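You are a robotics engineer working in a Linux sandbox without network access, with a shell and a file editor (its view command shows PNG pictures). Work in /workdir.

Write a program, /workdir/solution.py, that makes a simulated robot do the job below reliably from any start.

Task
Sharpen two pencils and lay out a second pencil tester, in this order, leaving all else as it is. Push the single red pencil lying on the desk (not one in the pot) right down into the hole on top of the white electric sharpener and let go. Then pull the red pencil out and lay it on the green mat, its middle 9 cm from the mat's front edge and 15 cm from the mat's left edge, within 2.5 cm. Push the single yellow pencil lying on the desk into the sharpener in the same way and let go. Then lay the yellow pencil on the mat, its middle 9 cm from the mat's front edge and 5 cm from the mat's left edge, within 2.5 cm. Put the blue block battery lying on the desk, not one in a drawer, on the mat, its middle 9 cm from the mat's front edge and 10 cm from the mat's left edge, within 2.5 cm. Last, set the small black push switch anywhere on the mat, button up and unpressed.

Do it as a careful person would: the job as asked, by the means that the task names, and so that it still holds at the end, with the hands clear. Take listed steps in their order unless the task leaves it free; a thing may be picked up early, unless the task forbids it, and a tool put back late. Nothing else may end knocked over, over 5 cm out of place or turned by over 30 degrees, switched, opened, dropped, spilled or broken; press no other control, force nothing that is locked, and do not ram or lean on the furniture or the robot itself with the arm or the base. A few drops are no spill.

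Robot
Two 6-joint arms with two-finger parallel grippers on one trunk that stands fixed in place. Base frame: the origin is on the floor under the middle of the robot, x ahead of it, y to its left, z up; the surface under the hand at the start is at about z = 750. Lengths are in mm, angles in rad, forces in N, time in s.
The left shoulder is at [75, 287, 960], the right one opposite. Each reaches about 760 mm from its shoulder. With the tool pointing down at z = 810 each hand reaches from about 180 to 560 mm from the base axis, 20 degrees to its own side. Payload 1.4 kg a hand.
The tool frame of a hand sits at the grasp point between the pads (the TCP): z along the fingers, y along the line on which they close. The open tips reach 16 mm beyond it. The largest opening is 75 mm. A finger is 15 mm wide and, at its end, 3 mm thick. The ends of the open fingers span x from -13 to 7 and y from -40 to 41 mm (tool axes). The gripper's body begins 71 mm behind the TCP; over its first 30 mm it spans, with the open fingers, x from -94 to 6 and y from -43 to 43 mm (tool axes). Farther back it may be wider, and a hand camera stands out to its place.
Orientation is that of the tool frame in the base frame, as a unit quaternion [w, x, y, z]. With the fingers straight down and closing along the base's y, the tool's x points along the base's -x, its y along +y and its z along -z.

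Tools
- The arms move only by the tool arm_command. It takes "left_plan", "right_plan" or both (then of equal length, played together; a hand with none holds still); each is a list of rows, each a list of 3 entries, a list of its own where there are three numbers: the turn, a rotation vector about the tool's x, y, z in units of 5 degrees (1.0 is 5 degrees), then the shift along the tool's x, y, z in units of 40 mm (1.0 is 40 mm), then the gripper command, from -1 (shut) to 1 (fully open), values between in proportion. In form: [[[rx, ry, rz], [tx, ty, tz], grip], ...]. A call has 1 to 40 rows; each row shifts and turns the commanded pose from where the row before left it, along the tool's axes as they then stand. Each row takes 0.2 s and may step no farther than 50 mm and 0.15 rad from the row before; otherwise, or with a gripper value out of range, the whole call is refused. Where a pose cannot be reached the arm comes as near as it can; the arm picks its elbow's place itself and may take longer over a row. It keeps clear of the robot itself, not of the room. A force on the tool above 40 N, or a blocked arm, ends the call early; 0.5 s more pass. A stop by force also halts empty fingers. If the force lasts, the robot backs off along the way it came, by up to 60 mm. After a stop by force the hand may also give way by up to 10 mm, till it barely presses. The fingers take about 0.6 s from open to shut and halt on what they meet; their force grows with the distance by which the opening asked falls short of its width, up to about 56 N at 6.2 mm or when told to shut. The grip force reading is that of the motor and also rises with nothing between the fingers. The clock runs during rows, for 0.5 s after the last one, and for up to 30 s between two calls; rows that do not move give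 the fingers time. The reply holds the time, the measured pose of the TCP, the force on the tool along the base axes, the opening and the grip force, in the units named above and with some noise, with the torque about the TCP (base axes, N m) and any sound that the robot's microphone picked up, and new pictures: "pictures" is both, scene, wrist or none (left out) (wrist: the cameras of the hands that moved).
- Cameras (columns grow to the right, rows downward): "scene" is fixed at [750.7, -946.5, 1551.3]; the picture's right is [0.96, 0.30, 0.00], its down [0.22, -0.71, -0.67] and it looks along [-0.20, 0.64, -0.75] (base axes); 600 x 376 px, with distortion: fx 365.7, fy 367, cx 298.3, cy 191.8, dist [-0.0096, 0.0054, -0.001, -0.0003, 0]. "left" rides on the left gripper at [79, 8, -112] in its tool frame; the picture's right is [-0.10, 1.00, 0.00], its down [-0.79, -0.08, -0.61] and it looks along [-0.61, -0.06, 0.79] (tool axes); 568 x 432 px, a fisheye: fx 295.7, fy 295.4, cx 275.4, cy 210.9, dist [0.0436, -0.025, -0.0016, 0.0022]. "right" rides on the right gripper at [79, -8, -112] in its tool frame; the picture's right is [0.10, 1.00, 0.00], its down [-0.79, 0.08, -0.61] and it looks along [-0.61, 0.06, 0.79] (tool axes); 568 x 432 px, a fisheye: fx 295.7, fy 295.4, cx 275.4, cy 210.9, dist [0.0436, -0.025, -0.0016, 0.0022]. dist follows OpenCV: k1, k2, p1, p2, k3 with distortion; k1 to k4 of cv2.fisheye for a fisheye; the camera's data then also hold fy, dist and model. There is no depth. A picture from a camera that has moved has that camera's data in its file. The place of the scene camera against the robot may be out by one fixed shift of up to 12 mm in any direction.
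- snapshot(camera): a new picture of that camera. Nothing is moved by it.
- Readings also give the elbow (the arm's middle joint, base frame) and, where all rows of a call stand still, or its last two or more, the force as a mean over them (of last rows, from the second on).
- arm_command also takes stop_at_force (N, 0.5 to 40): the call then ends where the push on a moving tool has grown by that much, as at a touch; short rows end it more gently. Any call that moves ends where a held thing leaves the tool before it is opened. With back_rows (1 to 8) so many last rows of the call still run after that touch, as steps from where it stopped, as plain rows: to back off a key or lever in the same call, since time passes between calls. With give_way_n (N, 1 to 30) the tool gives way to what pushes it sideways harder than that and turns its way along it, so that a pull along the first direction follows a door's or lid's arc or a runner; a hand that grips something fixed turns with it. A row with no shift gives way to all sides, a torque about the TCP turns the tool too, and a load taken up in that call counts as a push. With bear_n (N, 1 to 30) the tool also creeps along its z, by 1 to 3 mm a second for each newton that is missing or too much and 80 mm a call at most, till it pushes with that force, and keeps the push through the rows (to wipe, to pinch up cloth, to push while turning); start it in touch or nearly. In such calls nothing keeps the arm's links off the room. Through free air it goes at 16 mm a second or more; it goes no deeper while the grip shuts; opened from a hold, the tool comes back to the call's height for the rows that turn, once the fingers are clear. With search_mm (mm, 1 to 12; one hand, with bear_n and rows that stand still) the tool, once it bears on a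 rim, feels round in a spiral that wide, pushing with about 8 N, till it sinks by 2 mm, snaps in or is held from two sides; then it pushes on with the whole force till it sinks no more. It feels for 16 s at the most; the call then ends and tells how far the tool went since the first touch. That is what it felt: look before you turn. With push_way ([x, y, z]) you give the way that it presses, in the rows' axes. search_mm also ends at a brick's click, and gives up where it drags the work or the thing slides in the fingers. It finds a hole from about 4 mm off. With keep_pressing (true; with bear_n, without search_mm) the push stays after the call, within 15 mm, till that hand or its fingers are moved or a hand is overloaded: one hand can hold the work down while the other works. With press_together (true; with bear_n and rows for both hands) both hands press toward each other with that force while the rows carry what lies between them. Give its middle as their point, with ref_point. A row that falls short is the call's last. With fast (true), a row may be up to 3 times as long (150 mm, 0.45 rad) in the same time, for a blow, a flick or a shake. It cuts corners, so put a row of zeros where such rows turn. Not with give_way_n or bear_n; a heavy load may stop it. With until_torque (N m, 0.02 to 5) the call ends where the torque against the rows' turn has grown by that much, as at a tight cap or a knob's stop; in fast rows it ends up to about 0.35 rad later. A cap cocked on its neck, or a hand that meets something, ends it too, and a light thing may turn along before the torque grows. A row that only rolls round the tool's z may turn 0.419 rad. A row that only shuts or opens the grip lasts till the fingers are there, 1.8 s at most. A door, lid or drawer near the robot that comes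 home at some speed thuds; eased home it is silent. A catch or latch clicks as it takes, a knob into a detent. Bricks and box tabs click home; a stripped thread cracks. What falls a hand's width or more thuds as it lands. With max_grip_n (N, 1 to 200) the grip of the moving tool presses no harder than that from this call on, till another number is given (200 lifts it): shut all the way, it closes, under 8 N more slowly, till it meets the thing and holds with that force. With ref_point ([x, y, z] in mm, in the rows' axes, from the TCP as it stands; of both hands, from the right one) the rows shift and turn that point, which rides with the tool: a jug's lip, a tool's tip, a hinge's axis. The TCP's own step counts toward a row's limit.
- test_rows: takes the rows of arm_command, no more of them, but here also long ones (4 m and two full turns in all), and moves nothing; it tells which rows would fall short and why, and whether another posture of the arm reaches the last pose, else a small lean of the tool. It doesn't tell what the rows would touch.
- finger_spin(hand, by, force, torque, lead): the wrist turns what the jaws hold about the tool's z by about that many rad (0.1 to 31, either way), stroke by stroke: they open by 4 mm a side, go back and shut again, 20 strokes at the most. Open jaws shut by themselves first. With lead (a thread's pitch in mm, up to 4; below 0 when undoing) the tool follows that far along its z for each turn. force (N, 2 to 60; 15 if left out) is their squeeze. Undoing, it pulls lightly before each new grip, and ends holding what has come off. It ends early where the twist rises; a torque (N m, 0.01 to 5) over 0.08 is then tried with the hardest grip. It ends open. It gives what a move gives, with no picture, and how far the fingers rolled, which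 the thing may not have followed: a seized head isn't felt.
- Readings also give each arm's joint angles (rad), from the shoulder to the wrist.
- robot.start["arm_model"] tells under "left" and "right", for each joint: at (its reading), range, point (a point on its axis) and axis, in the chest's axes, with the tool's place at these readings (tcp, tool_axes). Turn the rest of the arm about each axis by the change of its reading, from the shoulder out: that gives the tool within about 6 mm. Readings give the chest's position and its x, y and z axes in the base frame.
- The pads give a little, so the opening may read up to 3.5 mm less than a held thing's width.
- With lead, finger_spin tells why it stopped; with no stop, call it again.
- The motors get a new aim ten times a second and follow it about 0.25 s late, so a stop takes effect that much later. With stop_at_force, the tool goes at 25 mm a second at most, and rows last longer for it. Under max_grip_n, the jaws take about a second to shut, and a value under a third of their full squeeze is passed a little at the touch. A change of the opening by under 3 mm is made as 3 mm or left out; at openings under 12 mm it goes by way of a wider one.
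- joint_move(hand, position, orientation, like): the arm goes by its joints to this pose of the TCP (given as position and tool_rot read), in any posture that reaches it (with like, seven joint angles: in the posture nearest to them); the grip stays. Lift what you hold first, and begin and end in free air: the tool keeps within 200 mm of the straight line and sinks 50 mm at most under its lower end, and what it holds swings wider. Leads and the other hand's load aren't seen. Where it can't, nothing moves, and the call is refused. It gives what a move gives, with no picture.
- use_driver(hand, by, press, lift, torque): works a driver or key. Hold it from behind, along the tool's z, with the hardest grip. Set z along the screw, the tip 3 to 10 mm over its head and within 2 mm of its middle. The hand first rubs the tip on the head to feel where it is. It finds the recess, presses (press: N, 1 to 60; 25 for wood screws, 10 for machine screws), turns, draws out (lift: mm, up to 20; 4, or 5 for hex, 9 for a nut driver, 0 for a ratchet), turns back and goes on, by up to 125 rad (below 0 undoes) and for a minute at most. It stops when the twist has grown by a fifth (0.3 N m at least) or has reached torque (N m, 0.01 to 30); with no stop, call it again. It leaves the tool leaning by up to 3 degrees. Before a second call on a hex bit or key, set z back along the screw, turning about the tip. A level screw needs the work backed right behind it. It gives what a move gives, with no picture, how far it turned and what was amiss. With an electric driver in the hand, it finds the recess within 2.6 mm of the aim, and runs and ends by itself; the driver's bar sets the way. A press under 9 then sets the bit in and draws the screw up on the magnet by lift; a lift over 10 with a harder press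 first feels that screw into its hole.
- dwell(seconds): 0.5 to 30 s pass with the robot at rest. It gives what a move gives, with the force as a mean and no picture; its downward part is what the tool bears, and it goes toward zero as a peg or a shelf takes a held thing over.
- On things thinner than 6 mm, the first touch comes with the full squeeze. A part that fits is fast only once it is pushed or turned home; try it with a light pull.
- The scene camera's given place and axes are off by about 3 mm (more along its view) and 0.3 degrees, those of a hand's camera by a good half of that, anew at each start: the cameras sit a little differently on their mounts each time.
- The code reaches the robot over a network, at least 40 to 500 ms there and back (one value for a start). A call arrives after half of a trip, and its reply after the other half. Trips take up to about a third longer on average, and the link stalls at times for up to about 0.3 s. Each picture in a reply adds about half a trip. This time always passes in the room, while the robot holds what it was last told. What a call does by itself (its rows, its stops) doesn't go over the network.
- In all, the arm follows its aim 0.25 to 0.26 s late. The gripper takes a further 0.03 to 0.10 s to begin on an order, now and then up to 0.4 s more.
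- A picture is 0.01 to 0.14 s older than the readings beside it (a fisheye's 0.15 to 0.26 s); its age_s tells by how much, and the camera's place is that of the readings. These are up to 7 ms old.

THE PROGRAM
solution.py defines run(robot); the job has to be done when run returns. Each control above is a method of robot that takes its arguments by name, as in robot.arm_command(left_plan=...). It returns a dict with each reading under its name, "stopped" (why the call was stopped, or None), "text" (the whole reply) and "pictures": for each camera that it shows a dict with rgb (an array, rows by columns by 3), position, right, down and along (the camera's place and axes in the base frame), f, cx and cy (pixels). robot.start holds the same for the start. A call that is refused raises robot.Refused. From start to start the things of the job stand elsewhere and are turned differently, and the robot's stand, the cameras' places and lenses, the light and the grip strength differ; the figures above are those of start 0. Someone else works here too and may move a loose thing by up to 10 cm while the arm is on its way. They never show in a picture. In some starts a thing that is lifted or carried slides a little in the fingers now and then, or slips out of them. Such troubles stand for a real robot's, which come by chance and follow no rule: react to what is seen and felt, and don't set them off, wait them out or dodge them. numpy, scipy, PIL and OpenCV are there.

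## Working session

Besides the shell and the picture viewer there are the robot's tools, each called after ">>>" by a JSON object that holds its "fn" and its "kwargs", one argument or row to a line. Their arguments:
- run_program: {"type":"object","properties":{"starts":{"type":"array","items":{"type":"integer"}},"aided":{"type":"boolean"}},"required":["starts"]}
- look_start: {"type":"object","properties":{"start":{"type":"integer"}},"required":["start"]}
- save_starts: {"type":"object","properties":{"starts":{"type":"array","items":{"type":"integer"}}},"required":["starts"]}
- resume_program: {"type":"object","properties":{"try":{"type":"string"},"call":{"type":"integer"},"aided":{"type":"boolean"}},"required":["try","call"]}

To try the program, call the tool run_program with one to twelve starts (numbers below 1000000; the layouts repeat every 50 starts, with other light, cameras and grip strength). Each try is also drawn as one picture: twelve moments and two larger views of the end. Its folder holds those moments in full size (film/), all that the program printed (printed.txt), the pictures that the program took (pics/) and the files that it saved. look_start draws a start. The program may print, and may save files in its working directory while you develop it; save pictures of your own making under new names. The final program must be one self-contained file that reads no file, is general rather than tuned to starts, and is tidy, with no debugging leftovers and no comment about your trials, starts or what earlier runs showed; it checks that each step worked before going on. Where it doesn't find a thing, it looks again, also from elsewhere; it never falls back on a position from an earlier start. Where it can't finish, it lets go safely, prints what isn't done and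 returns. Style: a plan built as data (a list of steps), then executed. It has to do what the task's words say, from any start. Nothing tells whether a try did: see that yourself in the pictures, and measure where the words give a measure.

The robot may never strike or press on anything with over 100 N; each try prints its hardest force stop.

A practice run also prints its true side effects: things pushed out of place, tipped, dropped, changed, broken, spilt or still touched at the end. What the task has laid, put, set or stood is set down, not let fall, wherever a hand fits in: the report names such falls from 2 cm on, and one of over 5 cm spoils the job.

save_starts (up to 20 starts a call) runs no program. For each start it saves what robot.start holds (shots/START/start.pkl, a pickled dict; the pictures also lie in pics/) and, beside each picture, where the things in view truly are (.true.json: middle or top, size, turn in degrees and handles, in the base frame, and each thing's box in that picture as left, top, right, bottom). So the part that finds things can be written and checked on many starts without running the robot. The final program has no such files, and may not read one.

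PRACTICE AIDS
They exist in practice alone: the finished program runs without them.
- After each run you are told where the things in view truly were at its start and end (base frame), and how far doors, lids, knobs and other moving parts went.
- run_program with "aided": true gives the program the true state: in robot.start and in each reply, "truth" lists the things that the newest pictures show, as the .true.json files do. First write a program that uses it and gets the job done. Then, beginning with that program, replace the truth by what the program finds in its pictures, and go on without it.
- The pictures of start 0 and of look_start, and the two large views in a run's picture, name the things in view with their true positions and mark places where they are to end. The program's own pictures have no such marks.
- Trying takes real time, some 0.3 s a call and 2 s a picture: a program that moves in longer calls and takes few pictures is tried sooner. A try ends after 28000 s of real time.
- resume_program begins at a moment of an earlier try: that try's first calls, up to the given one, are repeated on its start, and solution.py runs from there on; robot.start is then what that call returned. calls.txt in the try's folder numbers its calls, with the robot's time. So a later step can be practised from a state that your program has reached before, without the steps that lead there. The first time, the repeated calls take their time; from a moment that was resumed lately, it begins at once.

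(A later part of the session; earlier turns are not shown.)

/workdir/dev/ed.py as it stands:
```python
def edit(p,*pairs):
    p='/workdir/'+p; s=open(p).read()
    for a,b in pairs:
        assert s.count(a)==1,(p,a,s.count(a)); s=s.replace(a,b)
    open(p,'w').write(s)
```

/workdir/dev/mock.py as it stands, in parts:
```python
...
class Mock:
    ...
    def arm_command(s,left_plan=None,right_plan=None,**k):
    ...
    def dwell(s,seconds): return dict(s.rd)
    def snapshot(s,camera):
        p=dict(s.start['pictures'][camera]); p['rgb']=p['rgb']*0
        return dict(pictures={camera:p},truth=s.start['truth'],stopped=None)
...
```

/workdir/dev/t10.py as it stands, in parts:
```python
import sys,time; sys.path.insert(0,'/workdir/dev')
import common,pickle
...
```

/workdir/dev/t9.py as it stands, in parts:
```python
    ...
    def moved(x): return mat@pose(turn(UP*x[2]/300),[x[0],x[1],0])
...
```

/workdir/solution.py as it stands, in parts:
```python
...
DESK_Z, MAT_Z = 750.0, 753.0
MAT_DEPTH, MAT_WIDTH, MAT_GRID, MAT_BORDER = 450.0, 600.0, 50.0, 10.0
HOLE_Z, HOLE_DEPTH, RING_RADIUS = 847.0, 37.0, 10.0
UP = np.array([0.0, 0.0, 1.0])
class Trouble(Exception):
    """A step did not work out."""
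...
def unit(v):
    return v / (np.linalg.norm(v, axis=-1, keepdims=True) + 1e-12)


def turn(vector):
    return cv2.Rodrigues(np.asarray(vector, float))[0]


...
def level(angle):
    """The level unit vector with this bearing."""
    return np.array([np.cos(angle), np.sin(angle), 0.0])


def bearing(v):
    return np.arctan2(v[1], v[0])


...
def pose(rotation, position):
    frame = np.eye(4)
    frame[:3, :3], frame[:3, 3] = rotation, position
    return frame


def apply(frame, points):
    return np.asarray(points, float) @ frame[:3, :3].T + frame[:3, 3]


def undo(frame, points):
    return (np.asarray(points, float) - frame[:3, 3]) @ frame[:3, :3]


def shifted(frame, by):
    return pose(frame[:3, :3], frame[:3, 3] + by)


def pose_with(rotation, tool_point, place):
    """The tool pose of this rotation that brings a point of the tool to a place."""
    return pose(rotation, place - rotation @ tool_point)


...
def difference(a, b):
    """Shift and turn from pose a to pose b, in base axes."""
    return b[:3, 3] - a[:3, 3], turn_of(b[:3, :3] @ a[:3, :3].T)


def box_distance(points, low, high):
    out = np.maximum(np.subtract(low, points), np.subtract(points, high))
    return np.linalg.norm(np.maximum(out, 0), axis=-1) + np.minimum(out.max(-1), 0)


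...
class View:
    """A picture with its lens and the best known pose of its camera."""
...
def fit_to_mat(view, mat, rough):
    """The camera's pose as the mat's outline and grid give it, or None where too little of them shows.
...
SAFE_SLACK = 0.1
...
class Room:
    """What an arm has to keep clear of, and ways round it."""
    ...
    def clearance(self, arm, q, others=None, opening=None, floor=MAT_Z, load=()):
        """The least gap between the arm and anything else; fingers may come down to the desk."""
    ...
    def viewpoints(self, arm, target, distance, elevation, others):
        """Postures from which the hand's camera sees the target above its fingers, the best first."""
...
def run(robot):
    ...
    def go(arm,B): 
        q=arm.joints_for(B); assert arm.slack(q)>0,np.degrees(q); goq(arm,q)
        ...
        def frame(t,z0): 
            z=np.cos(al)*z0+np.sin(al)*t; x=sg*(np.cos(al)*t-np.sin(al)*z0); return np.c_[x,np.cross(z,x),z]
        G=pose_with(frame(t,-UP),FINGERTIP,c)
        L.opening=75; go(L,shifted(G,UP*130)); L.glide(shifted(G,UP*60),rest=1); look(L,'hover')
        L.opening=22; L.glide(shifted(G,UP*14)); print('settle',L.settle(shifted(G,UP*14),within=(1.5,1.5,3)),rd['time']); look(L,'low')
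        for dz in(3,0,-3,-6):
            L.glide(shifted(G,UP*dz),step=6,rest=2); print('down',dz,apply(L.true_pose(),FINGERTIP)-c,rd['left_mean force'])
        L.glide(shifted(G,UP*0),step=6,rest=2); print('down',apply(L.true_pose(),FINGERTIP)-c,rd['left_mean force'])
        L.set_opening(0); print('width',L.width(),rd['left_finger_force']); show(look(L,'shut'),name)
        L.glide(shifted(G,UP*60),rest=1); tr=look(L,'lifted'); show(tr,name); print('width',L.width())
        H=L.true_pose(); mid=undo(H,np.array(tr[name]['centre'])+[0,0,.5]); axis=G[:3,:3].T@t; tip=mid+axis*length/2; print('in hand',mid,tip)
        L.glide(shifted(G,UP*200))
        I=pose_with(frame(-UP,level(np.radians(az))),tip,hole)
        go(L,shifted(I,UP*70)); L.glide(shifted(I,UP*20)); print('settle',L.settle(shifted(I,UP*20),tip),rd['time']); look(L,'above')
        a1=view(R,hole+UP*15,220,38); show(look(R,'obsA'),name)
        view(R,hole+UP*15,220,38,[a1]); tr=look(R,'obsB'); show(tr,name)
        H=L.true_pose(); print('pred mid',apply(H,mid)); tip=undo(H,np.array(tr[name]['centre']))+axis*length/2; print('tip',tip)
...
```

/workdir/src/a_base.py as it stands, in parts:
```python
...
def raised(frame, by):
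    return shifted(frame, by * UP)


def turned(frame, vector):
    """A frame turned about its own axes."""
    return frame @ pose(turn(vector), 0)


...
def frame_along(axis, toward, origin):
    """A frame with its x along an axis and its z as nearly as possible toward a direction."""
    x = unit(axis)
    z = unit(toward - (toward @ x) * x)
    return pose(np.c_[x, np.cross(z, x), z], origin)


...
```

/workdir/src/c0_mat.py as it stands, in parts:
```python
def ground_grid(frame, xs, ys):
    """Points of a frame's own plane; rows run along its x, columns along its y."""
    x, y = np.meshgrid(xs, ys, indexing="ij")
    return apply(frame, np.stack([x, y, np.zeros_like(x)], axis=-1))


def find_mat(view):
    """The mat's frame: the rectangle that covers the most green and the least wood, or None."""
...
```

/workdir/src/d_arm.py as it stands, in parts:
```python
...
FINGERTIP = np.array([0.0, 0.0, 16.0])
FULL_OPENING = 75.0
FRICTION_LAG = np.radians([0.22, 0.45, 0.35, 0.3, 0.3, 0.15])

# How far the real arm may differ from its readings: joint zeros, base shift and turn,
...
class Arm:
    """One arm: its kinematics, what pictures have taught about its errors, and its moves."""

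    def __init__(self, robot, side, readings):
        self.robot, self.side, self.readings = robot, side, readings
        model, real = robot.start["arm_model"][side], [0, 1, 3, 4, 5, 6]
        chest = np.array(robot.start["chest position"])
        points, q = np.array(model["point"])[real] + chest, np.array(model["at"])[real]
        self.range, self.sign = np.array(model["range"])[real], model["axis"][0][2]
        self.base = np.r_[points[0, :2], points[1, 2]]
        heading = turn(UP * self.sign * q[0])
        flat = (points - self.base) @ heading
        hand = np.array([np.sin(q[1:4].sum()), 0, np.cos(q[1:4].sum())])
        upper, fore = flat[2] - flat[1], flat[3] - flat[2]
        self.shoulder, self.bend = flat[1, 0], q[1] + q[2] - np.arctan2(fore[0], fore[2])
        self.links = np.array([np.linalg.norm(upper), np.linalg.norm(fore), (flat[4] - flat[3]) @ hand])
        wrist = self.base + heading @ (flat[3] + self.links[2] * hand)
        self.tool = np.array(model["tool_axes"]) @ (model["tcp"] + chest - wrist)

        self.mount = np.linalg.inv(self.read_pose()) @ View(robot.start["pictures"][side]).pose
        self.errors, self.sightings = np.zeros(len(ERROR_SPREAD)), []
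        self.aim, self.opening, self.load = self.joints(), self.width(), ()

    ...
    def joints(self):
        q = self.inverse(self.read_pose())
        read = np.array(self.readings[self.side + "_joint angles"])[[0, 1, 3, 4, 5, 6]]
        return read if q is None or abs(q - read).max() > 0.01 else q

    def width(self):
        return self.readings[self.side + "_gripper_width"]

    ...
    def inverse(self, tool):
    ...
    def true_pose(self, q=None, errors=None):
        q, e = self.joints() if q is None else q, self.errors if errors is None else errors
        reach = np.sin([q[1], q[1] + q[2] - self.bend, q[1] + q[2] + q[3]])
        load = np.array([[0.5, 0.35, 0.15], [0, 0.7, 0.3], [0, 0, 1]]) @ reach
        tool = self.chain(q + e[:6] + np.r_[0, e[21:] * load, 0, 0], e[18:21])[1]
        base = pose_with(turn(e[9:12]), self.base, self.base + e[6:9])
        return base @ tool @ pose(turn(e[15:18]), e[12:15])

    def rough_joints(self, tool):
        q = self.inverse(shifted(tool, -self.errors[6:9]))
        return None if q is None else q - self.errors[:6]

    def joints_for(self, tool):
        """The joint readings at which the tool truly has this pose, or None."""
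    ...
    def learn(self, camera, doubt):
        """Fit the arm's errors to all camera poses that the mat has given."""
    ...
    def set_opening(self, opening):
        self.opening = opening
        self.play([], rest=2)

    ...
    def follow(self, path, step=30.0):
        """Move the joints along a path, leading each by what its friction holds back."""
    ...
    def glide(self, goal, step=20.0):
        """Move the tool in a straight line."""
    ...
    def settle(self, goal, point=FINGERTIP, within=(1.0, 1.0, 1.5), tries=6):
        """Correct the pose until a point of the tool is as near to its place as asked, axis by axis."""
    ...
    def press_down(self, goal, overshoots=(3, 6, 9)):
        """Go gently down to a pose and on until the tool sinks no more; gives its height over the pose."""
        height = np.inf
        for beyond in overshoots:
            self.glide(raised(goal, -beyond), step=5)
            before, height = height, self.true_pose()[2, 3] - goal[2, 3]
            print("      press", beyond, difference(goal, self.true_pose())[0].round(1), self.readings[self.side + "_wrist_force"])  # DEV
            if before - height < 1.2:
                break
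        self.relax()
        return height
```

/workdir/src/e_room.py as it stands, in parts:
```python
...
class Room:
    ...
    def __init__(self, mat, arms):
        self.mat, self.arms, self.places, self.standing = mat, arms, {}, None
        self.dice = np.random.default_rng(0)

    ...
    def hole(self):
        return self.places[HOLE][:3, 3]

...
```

```bash
cd /workdir; cat > src/f_grip.py <<'EOF'
# ---------------------------------------------------------------- choosing a grip

DOWN = turn([0, np.pi, 0])
LIFT, BACK_OFF, PLAY = 75.0, 35.0, 14.0


class Grip(NamedTuple):
    """An arm's hold on a thing (the tool's pose in the thing's frame), and the frame that it is taken from."""
    thing: Thing
    arm: Arm
    hold: np.ndarray
    source: np.ndarray


def upright(place):
    return place[2, 0] < -0.7


def backed(tool, by):
    return shifted(tool, -by * tool[:3, 2])


def postures(place, hold):
    """The tool's pose at a place, and the poses by which it comes and goes."""
    tool = place @ hold
    return [tool, raised(tool, LIFT), backed(tool, BACK_OFF)] if upright(place) else [tool, backed(tool, LIFT)]


def holds(thing, depth):
    """Ways to hold a thing across its width with the fingertips so far past its middle, and their costs."""
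    alongs = [(0.02 * abs(80 - far), thing.length / 2 - far) for far in (80, 68, 95, 112)] if thing.pencil else [(0, 0)]
    for (cost, along), flip, tilt in itertools.product(alongs, (0, np.pi), np.radians(np.arange(-32, 33, 8))):
        rotation = turn([0, -tilt, 0]) @ turn(UP * flip) @ DOWN
        yield cost + 2 * abs(tilt), pose_with(rotation, FINGERTIP, np.array([along, 0, -depth]))


def leaning(frame, cost=0.0):
    """A lying thing's frame, and the same rolled a little, with their costs."""
    return [(cost + 7 * abs(lean), turned(frame, [lean, 0, 0])) for lean in (0, 0.12, -0.12, 0.24, -0.24)]


def all_round(frame):
    """A pencil's frame in every roll about its axis."""
    return [(0.0, turned(frame, [roll, 0, 0])) for roll in np.radians(np.arange(0, 360, 10))]


def crowding(room, thing, place, hold):
    """The cost of a thing and the open fingers round it coming near the other things that lie about."""
    half = (thing.width + PLAY) / 2
    fingers = [[x, way * (half + thick), z] for way in (1, -1) for x in (-8, 0, 8)
               for thick, z in ((0, 16), (3, 16), (5, 8), (8, -2))]
    points = np.vstack([apply(place @ hold, fingers), apply(place, np.linspace(-thing.tip, thing.tip, 20))])
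    gap = np.inf
    for other, frame in room.places.items():
        if other not in (thing, HOLE):
            corner = np.array([other.length, other.width, other.height]) / 2
            gap = min(gap, box_distance(undo(frame, points), -corner, corner).min())
    return 0.8 * max(0, 4 - gap)


def within_reach(arm, hold, places):
    """The places that an arm can reach with this hold, the easiest first."""
    found = []
    for cost, place in places:
        if arm.slack(arm.rough_joints(place @ hold)) > SAFE_SLACK:
            slack = min(arm.slack(arm.rough_joints(tool)) for tool in postures(place, hold))
            if slack > SAFE_SLACK:
                found.append((cost + 4 * max(0, 0.5 - slack), place))
    return sorted(found, key=lambda entry: entry[0])


def best_place(room, thing, arm, hold, places):
    """Of places within reach, the cost and frame of the best one at which the hand has room."""
    best = np.inf, None
    for cost, place in places:
        if cost >= best[0]:
            break
        cost += crowding(room, thing, place, hold)
        if cost < best[0] and all(arm.slack(q) > SAFE_SLACK / 2 and room.clearance(arm, q, thing.width + PLAY) > 3
                                  for q in map(arm.joints_for, postures(place, hold))):
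            best = cost, place
    return best


def choose_grip(room, thing, source, targets):
    """The easiest grip that takes a thing from where it is to one of the targets, or None."""
    sources, depth = (all_round(source), 6.0) if upright(source) else (leaning(source), thing.height / 2)
    options = []
    for arm, (cost, hold) in itertools.product(room.arms, holds(thing, depth)):
        starts = within_reach(arm, hold, sources)
        ends = starts and within_reach(arm, hold, targets)
        if ends:
            options.append((cost + starts[0][0] + ends[0][0], cost, arm, hold, starts, ends))
    least, grip = np.inf, None
    for bound, cost, arm, hold, starts, ends in sorted(options, key=lambda entry: entry[0]):
        if bound >= least:
            break
        start_cost, start = best_place(room, thing, arm, hold, starts)
        cost += start_cost + best_place(room, thing, arm, hold, ends)[0]
        if cost < least:
            least, grip = cost, Grip(thing, arm, hold, start)
    if grip: print("    grip", thing.name, grip.arm.side, "cost", round(least, 2), "z", grip.hold[:3, 2].round(2), "x", grip.hold[0, 0].round(1), "along", apply(grip.hold, FINGERTIP)[0].round(), np.degrees(grip.arm.joints_for(grip.source @ grip.hold)).round())  # DEV
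    return grip


EOF
cat > src/g_job.py <<'EOF'
# ---------------------------------------------------------------- looking about

LOOSE = (RED, YELLOW, BATTERY, SWITCH)
# Where the cameras are pointed in a search, and the part of the desk that is searched, in the mat's frame.
SEARCH = [(-100, -50), (-200, -100), (40, 130), (90, -130), (-100, -260), (-130, 170), (-260, 60), (-260, -260),
          (170, 60), (120, -340), (0, 300), (-100, -450)]
SEARCH_AREA = ([-340, -600, -200], [240, 420, 200])


class Lookout:
    """Moves the hands' cameras about and keeps track of where things are."""

    def __init__(self, robot):
        self.robot, self.readings = robot, dict(robot.start)
        self.arms = [Arm(robot, side, self.readings) for side in ("left", "right")]
        self.room, self.last_seen, self.sureness = None, {}, {}

    def travel(self, arm, q):
        way = self.room.way(arm, q) if arm.slack(q) > 0 else None
        if way is None:
            raise Trouble(f"the {arm.side} arm has no free way")
        arm.follow(way)

    def park(self, arm):
        if abs(arm.home - arm.joints()).max() > 0.1:
            self.travel(arm, arm.home)

    def nearest_free_arm(self, point):
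        """The nearer of the arms that hold nothing; the other one is parked."""
        arm = min((a for a in self.arms if not len(a.load)), key=lambda a: np.linalg.norm(a.base - point))
        self.park(self.room.other(arm))
        return arm

    def look(self, arm, picture=None):
        """A picture of the hand's camera; the mat in it keeps the arm's errors known."""
        view = View(picture or self.robot.snapshot(camera=arm.side)["pictures"][arm.side])
        view.pose = arm.true_pose() @ arm.mount
        fit = fit_to_mat(view, self.room.mat, rough=len(arm.sightings) < 2)
        print("      look", len(LOG), arm.side, round(self.readings["time"]), *((difference(view.pose, fit[0])[0].round(1), np.degrees(difference(view.pose, fit[0])[1]).round(1), fit[1][:3].round(1)) if fit else ["no fit"]))  # DEV
        if fit:
            arm.learn(*fit)
            view.pose = arm.true_pose() @ arm.mount
        log(self, arm, view, fit)  # DEV
        return view

    def views_of(self, arm, target, distance, elevation, avoid=()):
        """Pictures of a point, each from a new side."""
        sides, arm.opening = list(avoid), FULL_OPENING
        for side, q in self.room.viewpoints(arm, target, distance, elevation):
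            way = all(abs(np.sin(side - used)) > 0.6 for used in sides) and self.room.way(arm, q)
            if way:
                sides.append(side)
                arm.follow(way)
                yield self.look(arm)

    def survey(self):
        """Find the mat, learn both arms' errors from pictures of it, and find the sharpener."""
        if self.room is None:
            self.find_the_mat()
        corner = apply(self.room.mat, np.r_[[0, -40] + 15 * self.room.dice.normal(size=2), 0])
        for arm in sorted(self.arms, key=lambda a: -np.linalg.norm(a.base - corner)):
            self.park(self.room.other(arm))
            for view in self.views_of(arm, corner, 270, 62):
                if len(arm.sightings) >= 2:
                    self.notice_missing(view, corner)
                if len(arm.sightings) >= 4:
                    break
        if min(len(arm.sightings) for arm in self.arms) < 3:
            raise Trouble("the hands' cameras saw too little of the mat")
        self.find(HOLE)

    def find_the_mat(self):
        at_start = self.readings["time"] == self.robot.start["time"]
        pictures = self.robot.start["pictures"] if at_start else self.robot.snapshot(camera="scene")["pictures"]
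        mat = find_mat(View(pictures["scene"]))
        if mat is None:
            for arm in self.arms:
                arm.follow([arm.home])
            raise Trouble("the mat is not in view")
        self.room = Room(mat, self.arms)
        for arm in self.arms:
            self.look(arm, pictures.get(arm.side))

    def notice(self, view, thing, near, reach, share=1.0):
        """Look for a thing round a point in a picture and note where it lies; True if it is there."""
        def search(point, within):
            ground = DESK_Z if thing is HOLE else self.room.ground(point)
            return locate(view, thing, pose(self.room.mat[:3, :3], [*point[:2], ground + thing.level]), within)

        score, frame = search(near, reach)
        if score > thing.enough / 2 and self.room.ground(frame[:3, 3]) != self.room.ground(near):
            score, frame = search(frame[:3, 3], 6)
        print("      notice", thing.name, round(score, 2), undo(self.room.mat, frame[:3, 3]).round(1), round(np.degrees(bearing(frame[:3, 0]))), round(cone_evidence(view, thing, frame), 2) if thing.pencil else "")  # DEV
        if score < share * thing.enough or box_distance(undo(self.room.mat, frame[:3, 3]), *SEARCH_AREA) > 0:
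            return False
        old = self.room.places.get(thing)
        still = old is not None and np.linalg.norm(old[:3, 3] - frame[:3, 3]) < 25
        forward = self.sureness.get(thing, 1.0) * (old[:3, 0] @ frame[:3, 0]) if still else 0.0
        if thing.pencil:
            forward += cone_evidence(view, thing, frame)
            if abs(forward) < 0.1:
                return False
            self.sureness[thing] = abs(forward)
        frame = turned(frame, UP * np.pi * (forward < 0))
        frame = shifted(frame, thing.pencil * CONE / 2 * frame[:3, 0])
        self.room.places[thing] = frame if thing is HOLE else raised(frame, thing.height / 2 - thing.level)
        self.last_seen[thing] = frame[:3, 3]
        return True

    def notice_missing(self, view, near, wanted=(*LOOSE, HOLE)):
        for thing in wanted:
            if thing not in self.room.places:
                self.notice(view, thing, near, 230)

    def find(self, thing):
        """A thing's frame; if that is not known, look from one place after another."""
        if thing not in self.room.places and thing is self.room.standing:
            self.notice_standing(thing, self.watch_hole(self.nearest_free_arm(self.find(HOLE)[:3, 3])))
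        spots = [apply(self.room.mat, [x, y, 0]) for x, y in SEARCH]
        if thing in self.last_seen:
            spots = [self.last_seen[thing], *sorted(spots, key=lambda s: np.linalg.norm(s - self.last_seen[thing]))]
        for spot in spots:
            if thing in self.room.places:
                break
            spot = np.r_[spot[:2], MAT_Z]
            for view in itertools.islice(self.views_of(self.nearest_free_arm(spot), spot, 240, 65), 2):
                if self.notice(view, thing, spot, 230):
                    break
        if thing not in self.room.places:
            raise Trouble(f"the {thing.name} is nowhere to be seen")
        return self.room.places[thing]

    def lose(self, thing, why):
        """Forget where a thing is, so that it is looked for again."""
        self.room.places.pop(thing, None)
        raise Trouble(f"the {thing.name} {why}")

    # -- at the sharpener

    def ring_in(self, view):
        score, frame = locate(view, HOLE, self.room.places[HOLE], 14)
        print("      ring", round(score, 2), undo(self.room.mat, frame[:3, 3]).round(1))  # DEV
        return frame[:3, 3] if score > HOLE.enough else None

    def by_the_hole(self, view):
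        """The view, its camera shifted so that it sees the hole just where that is taken to be."""
        ring = self.ring_in(view)
        if ring is not None:
            view.pose = shifted(view.pose, self.room.hole - ring)
        return view

    def watch_hole(self, arm, avoid=()):
        """Pictures of the sharpener from up to two sides, which also give the hole's place anew."""
        views = list(itertools.islice(self.views_of(arm, self.room.hole + 30 * UP, 200, 36, avoid), 2))
        rings = [ring for ring in map(self.ring_in, views) if ring is not None]
        if not rings:
            self.lose(HOLE, "is not where it was")
        self.room.places[HOLE][:3, 3] = np.mean(rings, axis=0)
        return [self.by_the_hole(view) for view in views]

    def in_hole(self, thing):
        """The frame of a pencil that stands right down in the sharpener."""
        return frame_along(-UP, level(0), self.room.hole + (thing.length / 2 - HOLE_DEPTH) * UP)

    def notice_standing(self, thing, views):
        """Note how a pencil stands in the sharpener, or that it does not."""
        seen = triangulate(views, thing.blunt_half(), self.in_hole(thing))
        print("      standing", None if seen is None else ((apply(seen, thing.tip) - self.room.hole).round(1), seen[:3, 0].round(2), undo(seen, self.room.hole).round(1)))  # DEV
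        if seen is not None and np.linalg.norm(undo(seen, self.room.hole)[1:]) < 8:
            self.room.places[thing] = seen
        return thing in self.room.places

    def free_spots(self, near):
        """Points of the mat, in its frame, round which a picture shows nothing but mat; the nearest first."""
        middle = apply(self.room.mat, [60, -170, 0])
        xs, ys = np.arange(0.0, 200), np.arange(-400.0, 0)
        grid = ground_grid(self.room.mat, xs, ys)
        for view in self.views_of(self.nearest_free_arm(middle), middle, 240, 70):
            bare = cv2.morphologyEx(np.uint8(shades(view, grid, 1.0)["bare"] > 0.5), cv2.MORPH_CLOSE, np.ones((4, 4)))
            room = ndimage.distance_transform_edt(np.pad(bare, 1))[1:-1, 1:-1]
            spots = [(xs[i], ys[j]) for i, j in 20 * np.argwhere(room[::20, ::20] > 34)]
            if len(spots) > 3:
                return sorted(spots, key=lambda spot: np.linalg.norm(apply(self.room.mat, [*spot, 0]) - near))
        raise Trouble("no free spot shows on the mat")


# ---------------------------------------------------------------- handling things

NEAR_ENOUGH = 14.0


class Job(Lookout):
    """The steps of the job; each of them goes on from whatever an earlier attempt has left."""

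    def __init__(self, robot):
        super().__init__(robot)
        self.grip, self.spots = None, None

    def hand_to(self, arm, tool):
        self.park(self.room.other(arm))
        self.travel(arm, arm.joints_for(tool))

    def lying_at(self, thing, x, y, yaw):
        """The frame of a thing that lies at a point of the mat's frame."""
        frame = self.room.mat @ pose(turn(UP * yaw), [x, y, 0])
        return raised(frame, self.room.ground(frame[:3, 3]) - MAT_Z + thing.height / 2)

    def desk_places(self, thing):
        return [(abs(np.sin(yaw)) + 0.002 * abs(y + 60), self.lying_at(thing, x, y, yaw))
                for x, y in itertools.product((-95, -150), (-60, 30, -150))
                for yaw in np.radians(np.arange(0, 360, 45))]

    # -- taking hold

    def pick_up(self, thing, targets):
        """Take a thing with a grip that serves for one of the targets."""
        for _ in range(4):
            place = self.find(thing)
            grip = choose_grip(self.room, thing, place, targets)
            if grip is None:
                self.bring_within_reach(thing, targets)
            elif self.pull_out(grip) if upright(place) else self.take_lying(grip):
                return
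        raise Trouble(f"the {thing.name} could not be taken")

    def bring_within_reach(self, thing, targets):
        """Lay a thing down where a hand can take it on to one of the targets."""
        for place in sorted(self.desk_places(thing), key=lambda entry: entry[0]):
            grip = choose_grip(self.room, thing, self.room.places[thing], [place])
            if (grip and not crowding(self.room, thing, place[1], grip.hold)
                    and choose_grip(self.room, thing, place[1], targets)):
                if self.pull_out(grip) if upright(grip.source) else self.take_lying(grip):
                    self.put_down([place])
                return
        raise Trouble(f"no hand reaches the {thing.name}")

    def take_lying(self, grip):
        """Go down to a thing, checking on the way that it is still there; False if it has moved."""
        thing, arm, hold, source = grip
        planned, crowded = self.room.places[thing], crowding(self.room, thing, source, hold)
        tool, arm.opening = source @ hold, FULL_OPENING
        self.hand_to(arm, backed(tool, LIFT))
        for height, reach, leeway in ((LIFT, 20, 14), (thing.height + 8, 10, 14)):
            if height < LIFT:
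                arm.opening = thing.width + PLAY
                arm.glide(backed(tool, height))
            view = self.look(arm)
            if not self.notice(view, thing, self.room.places[thing][:3, 3], reach, 0.8):
                if not self.notice(view, thing, planned[:3, 3], 130):
                    self.lose(thing, "is not where it was")
            if height == LIFT:
                for other in set(LOOSE) - {thing}:
                    self.notice(view, other, planned[:3, 3], 90)
            source = self.room.places[thing] @ np.linalg.inv(planned) @ grip.source
            shift, twist = difference(tool, source @ hold)
            tool = source @ hold
            if (np.linalg.norm(shift) + 50 * np.linalg.norm(twist) > leeway
                    or crowding(self.room, thing, source, hold) > crowded + 2):
                arm.glide(backed(grip.source @ hold, LIFT))
                return False
        arm.settle(backed(tool, height), within=(1.5, 1.5, 3))
        if arm.press_down(tool) > 5.5:
            self.lose(thing, "is in the fingers' way")
        self.shut(grip)
        arm.glide(backed(tool, LIFT), step=15)
        self.check_hold()
        return True

    def pull_out(self, grip):
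        """Take the pencil that stands in the sharpener and draw it out."""
        thing, arm, hold, source = grip
        arm.opening = thing.width + 2 * PLAY
        self.hand_to(arm, backed(source @ hold, BACK_OFF))
        seen = triangulate([self.look(arm)], thing.blunt_half(), source, sides=1)
        if seen is None:
            self.lose(thing, "does not show in the sharpener")
        print("      own view", difference(source, seen)[0].round(1), np.degrees(difference(source, seen)[1]).round(1))  # DEV
        tool = seen @ hold
        arm.settle(backed(tool, BACK_OFF), within=(2, 2, 3))
        arm.glide(tool, step=8)
        arm.settle(tool, within=(1.2, 1.2, 3))
        self.shut(grip)
        tool = shifted(tool, -(HOLE_DEPTH + 4) * unit(seen[:3, 0] - UP))
        arm.glide(tool, step=6)
        arm.glide(raised(tool, LIFT - HOLE_DEPTH - 8), step=12)
        self.check_hold()
        self.room.standing = None
        return True

    def shut(self, grip):
        del self.room.places[grip.thing]
        self.keep(grip)
        grip.arm.set_opening(0)
        print("      shut", grip.arm.width(), self.readings[grip.arm.side + "_finger_force"])  # DEV
        self.check_hold()

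    def keep(self, grip):
        self.grip = grip
        points = undo(grip.hold, np.linspace(-grip.thing.tip, grip.thing.tip, 7))
        grip.arm.load = np.c_[points, np.full(7, grip.thing.width / 2 + 2)]

    def holding(self):
        thing, arm = self.grip[:2]
        return thing.width - 4.5 < arm.width() < thing.width + 5

    def check_hold(self):
        if not self.holding():
            raise Trouble(f"the {self.grip.thing.name} is not in the fingers")

    # -- letting go

    def target_for_load(self, targets):
        """The best of the targets for what the hand holds; if there is none, that is laid on the desk."""
        thing, arm, hold, _ = self.grip
        for places in (targets, self.desk_places(thing)):
            place = best_place(self.room, thing, arm, hold, within_reach(arm, hold, places))[1]
            if place is not None:
                if places is targets:
                    return place
                self.put_down([(0.0, place)])
                break
        raise Trouble(f"the {thing.name} has to be taken anew")

    def release(self, play):
        thing, arm, hold, _ = self.grip
        self.last_seen[thing] = (arm.true_pose() @ np.linalg.inv(hold))[:3, 3]
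        self.grip, arm.load = None, ()
        arm.set_opening(max(arm.width(), thing.width) + play)

    def put_down(self, targets):
        """Lower the held thing until it rests, let go, and see where it lies."""
        thing, arm, hold, _ = self.grip
        place = self.target_for_load(targets)
        tool = place @ hold
        tool = raised(tool, max(0, self.room.ground(place[:3, 3]) - apply(tool, FINGERTIP)[2]))
        self.hand_to(arm, backed(tool, LIFT))
        self.look(arm)
        arm.glide(backed(tool, 14), step=15)
        arm.settle(backed(tool, 14), within=(2.5, 2.5, 4))
        self.check_hold()
        if arm.press_down(tool) > 9:
            raise Trouble(f"something is in the way of the {thing.name}")
        self.release(PLAY)
        arm.glide(backed(tool, 20), step=10)
        arm.glide(backed(tool, LIFT))
        arm.set_opening(FULL_OPENING)
        self.room.places[thing] = frame_along(place[:3, 0], UP, place[:3, 3])
        if not self.notice(self.look(arm), thing, place[:3, 3], 40):
            del self.room.places[thing]

    def insert(self):
        """Bring the held pencil over the hole under the other hand's camera, push it down and let go."""
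        self.find(HOLE)
        thing, arm, hold, _ = self.grip
        watcher = self.room.other(arm)
        place = self.target_for_load(all_round(self.in_hole(thing)))
        self.hand_to(arm, raised(place @ hold, LIFT))
        arm.settle(raised(place @ hold, LIFT), within=(4, 4, 4))
        own, old_hole = self.look(arm), self.room.hole.copy()
        views = self.watch_hole(watcher, [bearing(own.pose[:3, 3] - old_hole)])
        self.check_hold()
        held = arm.true_pose() @ np.linalg.inv(hold)
        seen = triangulate(views, thing, held)
        seen = triangulate([own, *views], thing, held) if seen is None else seen
        if seen is None:
            raise Trouble(f"the {thing.name} does not show over the sharpener")
        print("      in hand", difference(held, seen)[0].round(1), np.degrees(difference(held, seen)[1]).round(1))  # DEV
        hold = np.linalg.inv(seen) @ arm.true_pose()
        self.keep(self.grip._replace(hold=hold))
        tool, tip = shifted(place, self.room.hole - old_hole) @ hold, undo(hold, thing.tip)

        arm.settle(raised(tool, HOLE_DEPTH + 8), tip, within=(1, 1, 2.5), tries=8)
        held = arm.true_pose() @ np.linalg.inv(hold)
        seen = triangulate([self.by_the_hole(self.look(watcher))], thing, held, sides=1)
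        print("      near", (apply(held, thing.tip) - self.room.hole).round(1), None if seen is None else (apply(seen, thing.tip) - self.room.hole).round(1))  # DEV
        if seen is None or np.linalg.norm((apply(seen, thing.tip) - self.room.hole)[:2]) > 2.5:
            raise Trouble(f"the {thing.name} is not over the hole")

        self.room.standing = thing
        for depth in (4, 13):
            arm.glide(raised(tool, HOLE_DEPTH - depth), step=4)
            print("      in", depth, (apply(arm.true_pose(), tip) - self.room.hole).round(1), self.readings[arm.side + "_wrist_force"])  # DEV
        if apply(arm.true_pose(), tip)[2] > HOLE_Z - 7:
            raise Trouble(f"the {thing.name} has met the hole's rim")
        arm.glide(raised(tool, 10), step=5)
        arm.press_down(tool, (2, 7, 12, 17))
        self.release(2 * PLAY)
        arm.glide(backed(arm.true_pose(), BACK_OFF), step=10)
        self.readings.update(self.robot.dwell(seconds=3))
        self.notice_standing(thing, [self.look(arm), self.by_the_hole(self.look(watcher))])

    def recover(self):
        """After trouble: forget a load that is gone, and draw the hands out of tight places."""
        if self.grip and not self.holding():
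            self.release(PLAY)
        for arm in self.arms:
            tool = arm.true_pose()
            lowest = min(apply(tool, [FINGERTIP, *(ball[:3] for ball in arm.load)]), key=lambda point: point[2])
            at_hole = HOLE in self.room.places and np.linalg.norm((lowest - self.room.hole)[:2]) < 40
            rise = (HOLE_Z + 30 if at_hole else MAT_Z + 50) - lowest[2]
            if len(arm.load) and rise > 0:
                arm.glide(raised(tool, rise), step=8)
            elif not len(arm.load) and arm.opening < FULL_OPENING and (at_hole or rise > 0):
                arm.glide(backed(tool, BACK_OFF if at_hole else rise), step=10)
        if self.grip:
            self.room.standing = None

    def finish(self):
        """Lay down what is still held and take both hands clear."""
        if self.grip:
            self.put_down(self.desk_places(self.grip.thing))
        for arm in self.arms:
            self.park(arm)

    # -- the steps

    def is_right_down(self, thing):
        place = self.find(thing)
        return upright(place) and apply(place, thing.tip)[2] < HOLE_Z - HOLE_DEPTH + 7

    def sharpen(self, thing):
        if not self.grip:
            self.find(HOLE)
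            if self.is_right_down(thing):
                return
            self.pick_up(thing, all_round(self.in_hole(thing)))
        self.insert()
        if not self.is_right_down(thing):
            raise Trouble(f"the {thing.name} is not right down in the sharpener")

    def lies_at(self, thing, spot):
        x, y, _ = undo(self.room.mat, self.find(thing)[:3, 3])
        if spot is None:
            return box_distance(np.array([x, y]), [0, -MAT_WIDTH], [MAT_DEPTH, 0]) < -thing.length / 2 - 3
        return np.hypot(x - spot[0], y + spot[1]) < NEAR_ENOUGH

    def mat_places(self, thing, spot):
        """Frames in which a thing may be laid, the neatest being the cheapest."""
        if spot is None:
            if not self.grip:
                self.spots = self.free_spots(self.find(thing)[:3, 3])[:24:3]
            points = [(0.1 * rank, x, y) for rank, (x, y) in enumerate(self.spots)]
        else:
            points = [(0.0, spot[0], -spot[1]), (2.0, spot[0] - 8, -spot[1])]
        yaws = np.radians([0, 12, -12, 22, -22] if thing.pencil else [0, 20, -20, 45, -45, 90])
        return [place for (cost, x, y), yaw, flip in itertools.product(points, yaws, (0, np.pi))
                for place in leaning(self.lying_at(thing, x, y, yaw + flip),
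                                     cost + (6 if thing.pencil else 1) * abs(yaw))]

    def lay(self, thing, spot):
        """Lay a thing so far from the mat's front and left edges, or with no spot anywhere on the mat."""
        if not self.grip and self.lies_at(thing, spot):
            return
        targets = self.mat_places(thing, spot)
        if not self.grip:
            self.pick_up(thing, targets)
        self.put_down(targets)
        if not self.lies_at(thing, spot):
            raise Trouble(f"the {thing.name} does not lie where it should")

    def check_layout(self):
        """Look at everything that was laid once more, and put right what is not in its place."""
        laid = [arguments for _, action, *arguments in PLAN if action is Job.lay]
        if not self.grip:
            middle = np.mean([self.last_seen[thing] for thing, _ in laid], axis=0)
            for view in itertools.islice(self.views_of(self.nearest_free_arm(middle), middle, 260, 70), 1):
                for thing, _ in laid:
                    if not self.notice(view, thing, self.last_seen[thing], 25):
                        self.room.places.pop(thing, None)
        for thing, spot in sorted(laid, key=lambda entry: not (self.grip and entry[0] is self.grip.thing)):
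            self.lay(thing, spot)

    def attempt(self, action, *arguments, times=8):
        """Try a step until it works; False if it never does."""
        for _ in range(times):
            try:
                action(self, *arguments)
                return True
            except (Trouble, self.robot.Refused, np.linalg.LinAlgError) as trouble:
                print("Trouble:", trouble)
                if self.room and action is not Job.recover:
                    self.attempt(Job.recover, times=2)
        return False


PLAN = [
    ("look over the desk", Job.survey),
    ("push the red pencil into the sharpener", Job.sharpen, RED),
    ("lay the red pencil on the mat", Job.lay, RED, (90, 150)),
    ("push the yellow pencil into the sharpener", Job.sharpen, YELLOW),
    ("lay the yellow pencil on the mat", Job.lay, YELLOW, (90, 50)),
    ("put the battery on the mat", Job.lay, BATTERY, (90, 100)),
    ("set the push switch on the mat", Job.lay, SWITCH, None),
    ("check the layout", Job.check_layout),
]


def run(robot):
    job = Job(robot)
    for number, (words, action, *arguments) in enumerate(PLAN):
        if not job.attempt(action, *arguments):
            print("Not done:", "; ".join(step[0] for step in PLAN[number:]))
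            break
        print("Done:", words)
    if job.room and not job.attempt(Job.finish, times=3):
        print("Not done: take the hands clear")
EOF
cat > dev/devtail.py <<'EOF'


import pickle, time
np.set_printoptions(suppress=True, linewidth=220)
LOG = []
def log(job, arm, view, fit):
    LOG.append(dict(side=arm.side, q=arm.joints(), fit=fit, pose=view.pose.copy(), mat=job.room.mat, tool=arm.true_pose(), t=job.readings["time"], truth=job.readings.get("truth"),
                    view={k: v for k, v in view.__dict__.items()}))
    with open("log.pkl", "ab") as f: pickle.dump(LOG[-1], f)
EOF
cat > dev/build.py <<'EOF'
import sys
parts=[open(f'/workdir/src/{n}.py').read().strip('\n') for n in('a_base','b_view','c0_mat','c1_find','d_arm','e_room','f_grip','g_job')]
s='\n\n\n'.join(parts)+'\n'
if 'final' in sys.argv: s=''.join(l for l in s.splitlines(True) if not l.rstrip().endswith('# DEV'))
else: s+=open('/workdir/dev/devtail.py').read()
open('/workdir/solution.py' if len(sys.argv)<3 else sys.argv[2],'w').write(s)
EOF
python3 - <<'EOF'
import sys; sys.path.insert(0,'/workdir/dev')
from ed import edit
edit('src/f_grip.py',('DOWN = turn([0, np.pi, 0])\n',''))
edit('src/d_arm.py',('FULL_OPENING = 75.0\n','FULL_OPENING = 75.0\nDOWN = turn([0, np.pi, 0])\n'),
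('''        self.mount = np''','''        self.home = self.inverse(pose(DOWN, [250, np.sign(self.base[1]) * 340, 1010]))
        self.mount = np'''))
EOF
python3 dev/build.py; python3 -m pyflakes solution.py 2>&1 | head; wc solution.py
```

```text
python3.13: No module named pyflakes
 1402  8054 67316 solution.py
```

>>> {"fn": "run_program", "kwargs": {
  "starts": [0],
  "aided": true
}}

```text
start 0: the program ran to its end; ended at 370 s after 176 calls; force stops 0; side effects: none; picture: runs/008_start0/film.png
truly, at the start (base frame, mm): blunt pencil middle [349.0, -32.0, 753.0], turned 0.0 degrees; sharpener hole top [490.0, 170.0, 810.0], turned -90.0 degrees; craft mat middle [666.0, -300.0, 751.0], turned -90.0 degrees; blunt pencil middle [310.0, 4.0, 753.0], turned 180.0 degrees; block battery middle [374.0, -100.0, 759.0], turned -90.0 degrees; push switch middle [307.0, -82.0, 753.0], turned -83.0 degrees; electric pencil sharpener middle [490.0, 170.0, 798.0], turned -90.0 degrees; shavings drawer middle [475.0, 170.0, 764.0], slid to 0.0 (shut 0.0, open 48.0); beech block middle [403.0, 311.0, 754.0], turned -103.0 degrees; acrylic bar middle [437.0, 294.0, 752.0], turned -88.0 degrees; glued pencil middle [627.0, -218.0, 762.0], turned 9.0 degrees; glued pencil middle [631.0, -252.0, 762.0], turned 9.0 degrees; release card middle [501.0, -480.0, 753.0], turned -87.0 degrees; steel bar middle [471.0, 318.0, 752.0], turned -96.0 degrees; taped battery middle [644.0, -232.0, 762.0], turned -81.0 degrees; copper strip middle [505.0, 300.0, 751.0], turned -81.0 degrees
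truly, at the end (base frame, mm): blunt pencil middle [343.0, -12.0, 753.0], turned 6.0 degrees; sharpener hole top [490.0, 170.0, 810.0], turned -90.0 degrees; craft mat middle [666.0, -300.0, 751.0], turned -90.0 degrees; blunt pencil middle [310.0, 4.0, 753.0], turned 180.0 degrees; block battery middle [374.0, -100.0, 759.0], turned -90.0 degrees; push switch middle [307.0, -82.0, 753.0], turned -83.0 degrees; beech block middle [403.0, 311.0, 754.0], turned -103.0 degrees; acrylic bar middle [437.0, 294.0, 752.0], turned -88.0 degrees; glass test dish middle [445.0, 420.0, 765.0], turned -90.0 degrees; steel bar middle [471.0, 318.0, 752.0], turned -96.0 degrees; push switch button middle [307.0, -82.0, 759.0], slid to -0.0 (shut 0.0, open 2.0); electric pencil sharpener middle [490.0, 170.0, 798.0], turned -90.0 degrees; finished pencil tester middle [272.0, 550.0, 762.0], turned -90.0 degrees; shavings drawer middle [475.0, 170.0, 764.0], slid to 0.0 (shut 0.0, open 48.0); water beaker middle [440.0, 525.0, 796.0], turned -90.0 degrees; copper strip middle [505.0, 300.0, 751.0], turned -81.0 degrees
truly, parts that move: shavings drawer slides from 0 (shut) to 48 (open) mm: 0 at the start, 0 to 0 on the way, 0 at the end; push switch button slides from 0 (shut) to 2 (open) mm: -0 at the start, -0 to -0 on the way, -0 at the end; tester button slides from 0 (shut) to 2 (open) mm: -0 at the start, -0 to -0 on the way, -0 at the end
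2 [-99.2 -19.5   0.5] 7 0.28
      notice yellow pencil 0.95 [-118.7    3.9    0.5] 0 0.0
      notice push switch 0.86 [-133.8  -82.6    0. ] -84 
      notice block battery 0.95 [ -66.7 -100.6   14. ] 0 
      look 24 left 257 [-0.7 -0.4 -0.5] [-0.  -0.1  0. ] [0.7 0.8 0.7]
      notice red pencil 0.85 [-97.7 -19.1   0.5] 6 0.08
      press 3 [ 21.6 -13.   10.6] [0.4, -1.6, 1.1]
      press 6 [ 20.  -14.7   5.9] [2.4, -3.4, -2.0]
      press 9 [ 19.6 -15.2   2.8] [2.2, -3.0, -1.2]
      shut 0.0 43.1
Trouble: the red pencil is not in the fingers
      look 25 right 287 [ 0.2 -0.6  0.1] [-0.1  0.1  0.1] [0.2 0.3 0.3]
      notice red pencil 0.74 [-102.3  -15.8    0.5] 8 0.3
    grip red pencil left cost 1.78 z [ 0.41  0.   -0.91] x -0.9 along -26.0 [ 55.  38. 104.  27. 110.  62.]
      look 26 left 297 [-0.1  0.6  0.2] [ 0.1  0.1 -0. ] [0.6 0.7 0.7]
      notice red pencil 0.94 [-99.8 -17.2   0.5] 8 0.3
      notice yellow pencil 0.95 [-118.9    4.7    0.5] 0 -0.3
      notice push switch 0.77 [-132.9  -81.8    0. ] -84 
      notice block battery 0.88 [ -67.5 -101.6   14. ] -7 
      look 27 left 300 [-1.2 -1.3 -0.6] [ 0.  -0.1  0.2] [0.6 0.8 0.6]
      notice red pencil 0.88 [-99.5 -17.1   0.5] 7 0.26
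      press 3 [ 22.1 -12.8   8.4] [3.3, -4.5, -0.5]
      press 6 [ 20.5 -13.    3.4] [2.2, -4.0, -1.7]
      press 9 [ 20.7 -15.7   2.4] [3.8, -3.6, -2.2]
      shut 0.0 41.1
Trouble: the red pencil is not in the fingers
      look 28 right 330 [-0.1  0.2  0. ] [-0.2  0.1 -0.1] [0.2 0.4 0.3]
      notice red pencil 0.75 [-103.7  -12.3    0.5] 7 0.3
    grip red pencil left cost 3.3 z [ 0.28  0.   -0.96] x 1.0 along -43.0 [  65.   37.  112.   26.  105. -106.]
      look 29 left 342 no fit
      notice red pencil 0.95 [-105.8  -14.8    0.5] 7 0.3
      notice yellow pencil 0.95 [-122.8    3.2    0.5] 0 -0.28
      notice push switch 0.98 [-134.3  -82.8    0. ] -82 
      notice block battery 1.04 [ -68.8 -100.8   14. ] -1 
      look 30 left 344 no fit
      notice red pencil 0.86 [-104.3  -14.8    0.5] 8 0.3
      press 3 [ 17.8 -13.8   7.1] [1.4, -3.4, -0.4]
      press 6 [ 17.3 -14.    2.6] [0.6, -2.9, -1.9]
      press 9 [ 18.8 -17.7   2.3] [2.4, -4.7, 0.4]
      shut 0.0 40.7
Trouble: the red pencil is not in the fingers
Not done: push the red pencil into the sharpener; lay the red pencil on the mat; push the yellow pencil into the sharpener; lay the yellow pencil on the mat; put the battery on the mat; set the push switch on the mat; check the layout
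```

```bash
cd /workdir; head -48 runs/008_start0/printed.txt | cut -c1-200; sed -n 1,30p runs/008_start0/calls.txt | cut -c1-200
```

```text
      look 0 left 0 [-1.1  8.5 -5. ] [ 0.1 -1.5 -2.2] [1.1 1.  1.2]
      look 1 right 0 [ 8.  -3.6  6.4] [1.  2.5 4.2] [0.6 0.8 0.7]
      look 2 left 6 [-0.4  0.7 -0.9] [ 0.3  0.  -0.3] [0.2 0.2 0.3]
      notice red pencil 0.42 [-99.1 -31.5   0.5] 0 0.22
      notice yellow pencil 0.31 [-121.2    5.     0.5] -1 0.0
      notice block battery 0.8 [-67.6 -99.5  14. ] 0 
      notice push switch 0.56 [ -46.1 -107.5    0. ] -93 
      notice sharpener's hole 0.85 [ 48.9 171.5  94. ] 0 
      look 3 left 12 [ 2.   0.5 -0.6] [0.3 0.3 0.2] [0.2 0.3 0.3]
      notice yellow pencil 0.95 [-123.1    4.     0.5] 0 -0.3
      notice push switch 0.65 [ 127.  -232.7    3. ] 8 
      look 4 left 20 [2.3 0.6 0.1] [0.2 0.  0.2] [0.2 0.2 0.4]
      notice push switch 0.58 [  24.9 -160.5    3. ] 84 
      look 5 right 30 [10.6 -8.5  3.3] [-0.8 -0.  -0.4] [0.2 0.4 0.3]
      notice push switch 0.65 [-134.  -81.    0.] -81 
      look 6 right 33 [-0.8  0.1 -0.5] [0.  0.2 0.1] [0.2 0.3 0.3]
      notice push switch 0.7 [ 126.9 -231.7    3. ] 8 
      look 7 right 38 [-0.9  4.9 -1.5] [ 0.2 -0.   0.1] [0.5 0.4 0.7]
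      notice push switch 0.59 [236.  170.5   0. ] 93 
Done: look over the desk
    grip red pencil left cost 1.13 z [ 0.53  0.   -0.85] x -0.8 along -11.0 [ 56.  38. 106.  16. 115.  53.]
      look 8 left 49 [ 0.4  1.6 -0.1] [ 0.3 -0.1 -0. ] [0.7 0.7 0.8]
      notice red pencil 0.92 [-95.6 -32.    0.5] 0 0.24
      notice yellow pencil 0.94 [-119.1    4.     0.5] 0 -0.3
      notice push switch 0.9 [-133.6  -82.5    0. ] -82 
      notice block battery 0.82 [ -67.6 -100.    14. ] 0 
      look 9 left 52 [ 1.6  0.7 -1. ] [-0.1  0.  -0.4] [0.9 1.1 0.9]
      notice red pencil 0.92 [-94.6 -31.1   0.5] 0 0.27
      press 3 [-25.6  -1.6  47.9] [-0.4, 0.2, 1.8]
      press 6 [-28.2  -0.7  47.6] [-0.4, 0.9, 1.2]
Trouble: the red pencil is in the fingers' way
      look 10 right 77 [-0.6 -1.4 -0.2] [-0.1 -0.1  0.1] [0.2 0.5 0.4]
      notice red pencil 0.95 [-100.1  -30.7    0.5] 0 0.3
    grip red pencil left cost 1.12 z [ 0.53  0.   -0.85] x -0.8 along -11.0 [ 56.  38. 107.  16. 115.  54.]
      look 11 left 86 [ 0.6 -0.3  0.2] [0.2 0.1 0.1] [0.6 0.7 0.7]
      notice red pencil 0.93 [-95.6 -32.2   0.5] 0 0.25
      notice yellow pencil 0.95 [-117.6    4.3    0.5] 0 0.0
      notice push switch 0.87 [-133.1  -82.3    0. ] -82 
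      notice block battery 0.98 [ -66.6 -100.2   14. ] 0 
      look 12 left 89 [ 0.7  0.6 -0.9] [-0.1 -0.  -0.3] [0.9 0.9 0.7]
      notice red pencil 0.91 [-93.6 -31.3   0.5] 0 0.23
      press 3 [ 21.9 -11.9  10.3] [-1.8, 2.5, 0.5]
      press 6 [ 22.1 -16.8   9.1] [2.5, -3.6, -1.0]
      press 9 [ 19.8 -16.2   2.9] [2.6, -4.3, -1.0]
      shut 0.0 39.4
Trouble: the red pencil is not in the fingers
      look 13 right 118 [-0.6 -0.2 -0. ] [-0.2 -0.   0. ] [0.2 0.3 0.2]
      notice red pencil 0.75 [-99.3 -27.5   0.5] 1 0.3
1 2.7 s arm_command
2 5.7 s arm_command
3 5.8 s snapshot
4 12.4 s arm_command
5 12.4 s snapshot
6 20.4 s arm_command
7 20.5 s snapshot
8 25.6 s arm_command
9 29.9 s arm_command
10 30.0 s snapshot
11 32.8 s arm_command
12 32.9 s snapshot
13 38.5 s arm_command
14 38.6 s snapshot
15 44.8 s arm_command
16 49.2 s arm_command
17 49.2 s snapshot
18 52.4 s arm_command
19 52.5 s snapshot
20 54.7 s arm_command
21 55.9 s arm_command
22 57.0 s arm_command
23 58.2 s arm_command
24 59.4 s arm_command
25 60.8 s arm_command
26 63.6 s arm_command
27 67.2 s arm_command
28 68.4 s arm_command
29 72.3 s arm_command
30 76.7 s arm_command
```

```bash
cd /workdir; cat > dev/exp4.py <<'EOF'
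def run(robot):
    np.set_printoptions(suppress=True,linewidth=200,precision=2)
    def short(r): return ' | '.join(l for l in r['text'].split('\n') if not l.startswith(('right','chest','left_torque','left_elbow','left joints')))
    def go(rows,tag):
        r=robot.arm_command(left_plan=rows); print(tag,r['stopped'],short(r)); return r
    print(list(robot.start.keys()))
    g=-.44
    t=robot.test_rows(left_plan=[[[0,0,0],[0,0,.25],g]]*5); print(t.keys(), t['text'])
    go([[[0,0,0],[0,0,0],g]],'zero')
    go([[[0,0,0],[0,0,.25],g]]*4,'in 40')
    r=go([[[0,0,0],[0,0,-.25],g]]*4,'out 40')
    r=robot.joint_move(hand='left',position=[300,100,950],orientation=[0,0,1,0],like=r['left_joint angles']); print('jm',short(r))
    go([[[0,0,0],[0,0,0],g]],'zero')
    r=go([[[0,0,0],[-.5,0,0],g]]*5,'x+100')
    r=robot.joint_move(hand='left',position=r['left_position'],orientation=r['left_tool_rot'],like=r['left_joint angles']); print('jm same',short(r))
    go([[[0,0,0],[.5,0,0],g]]*5,'x-100')
EOF
cat src/a_base.py dev/exp4.py > solution.py
```

```text
(no output)
```

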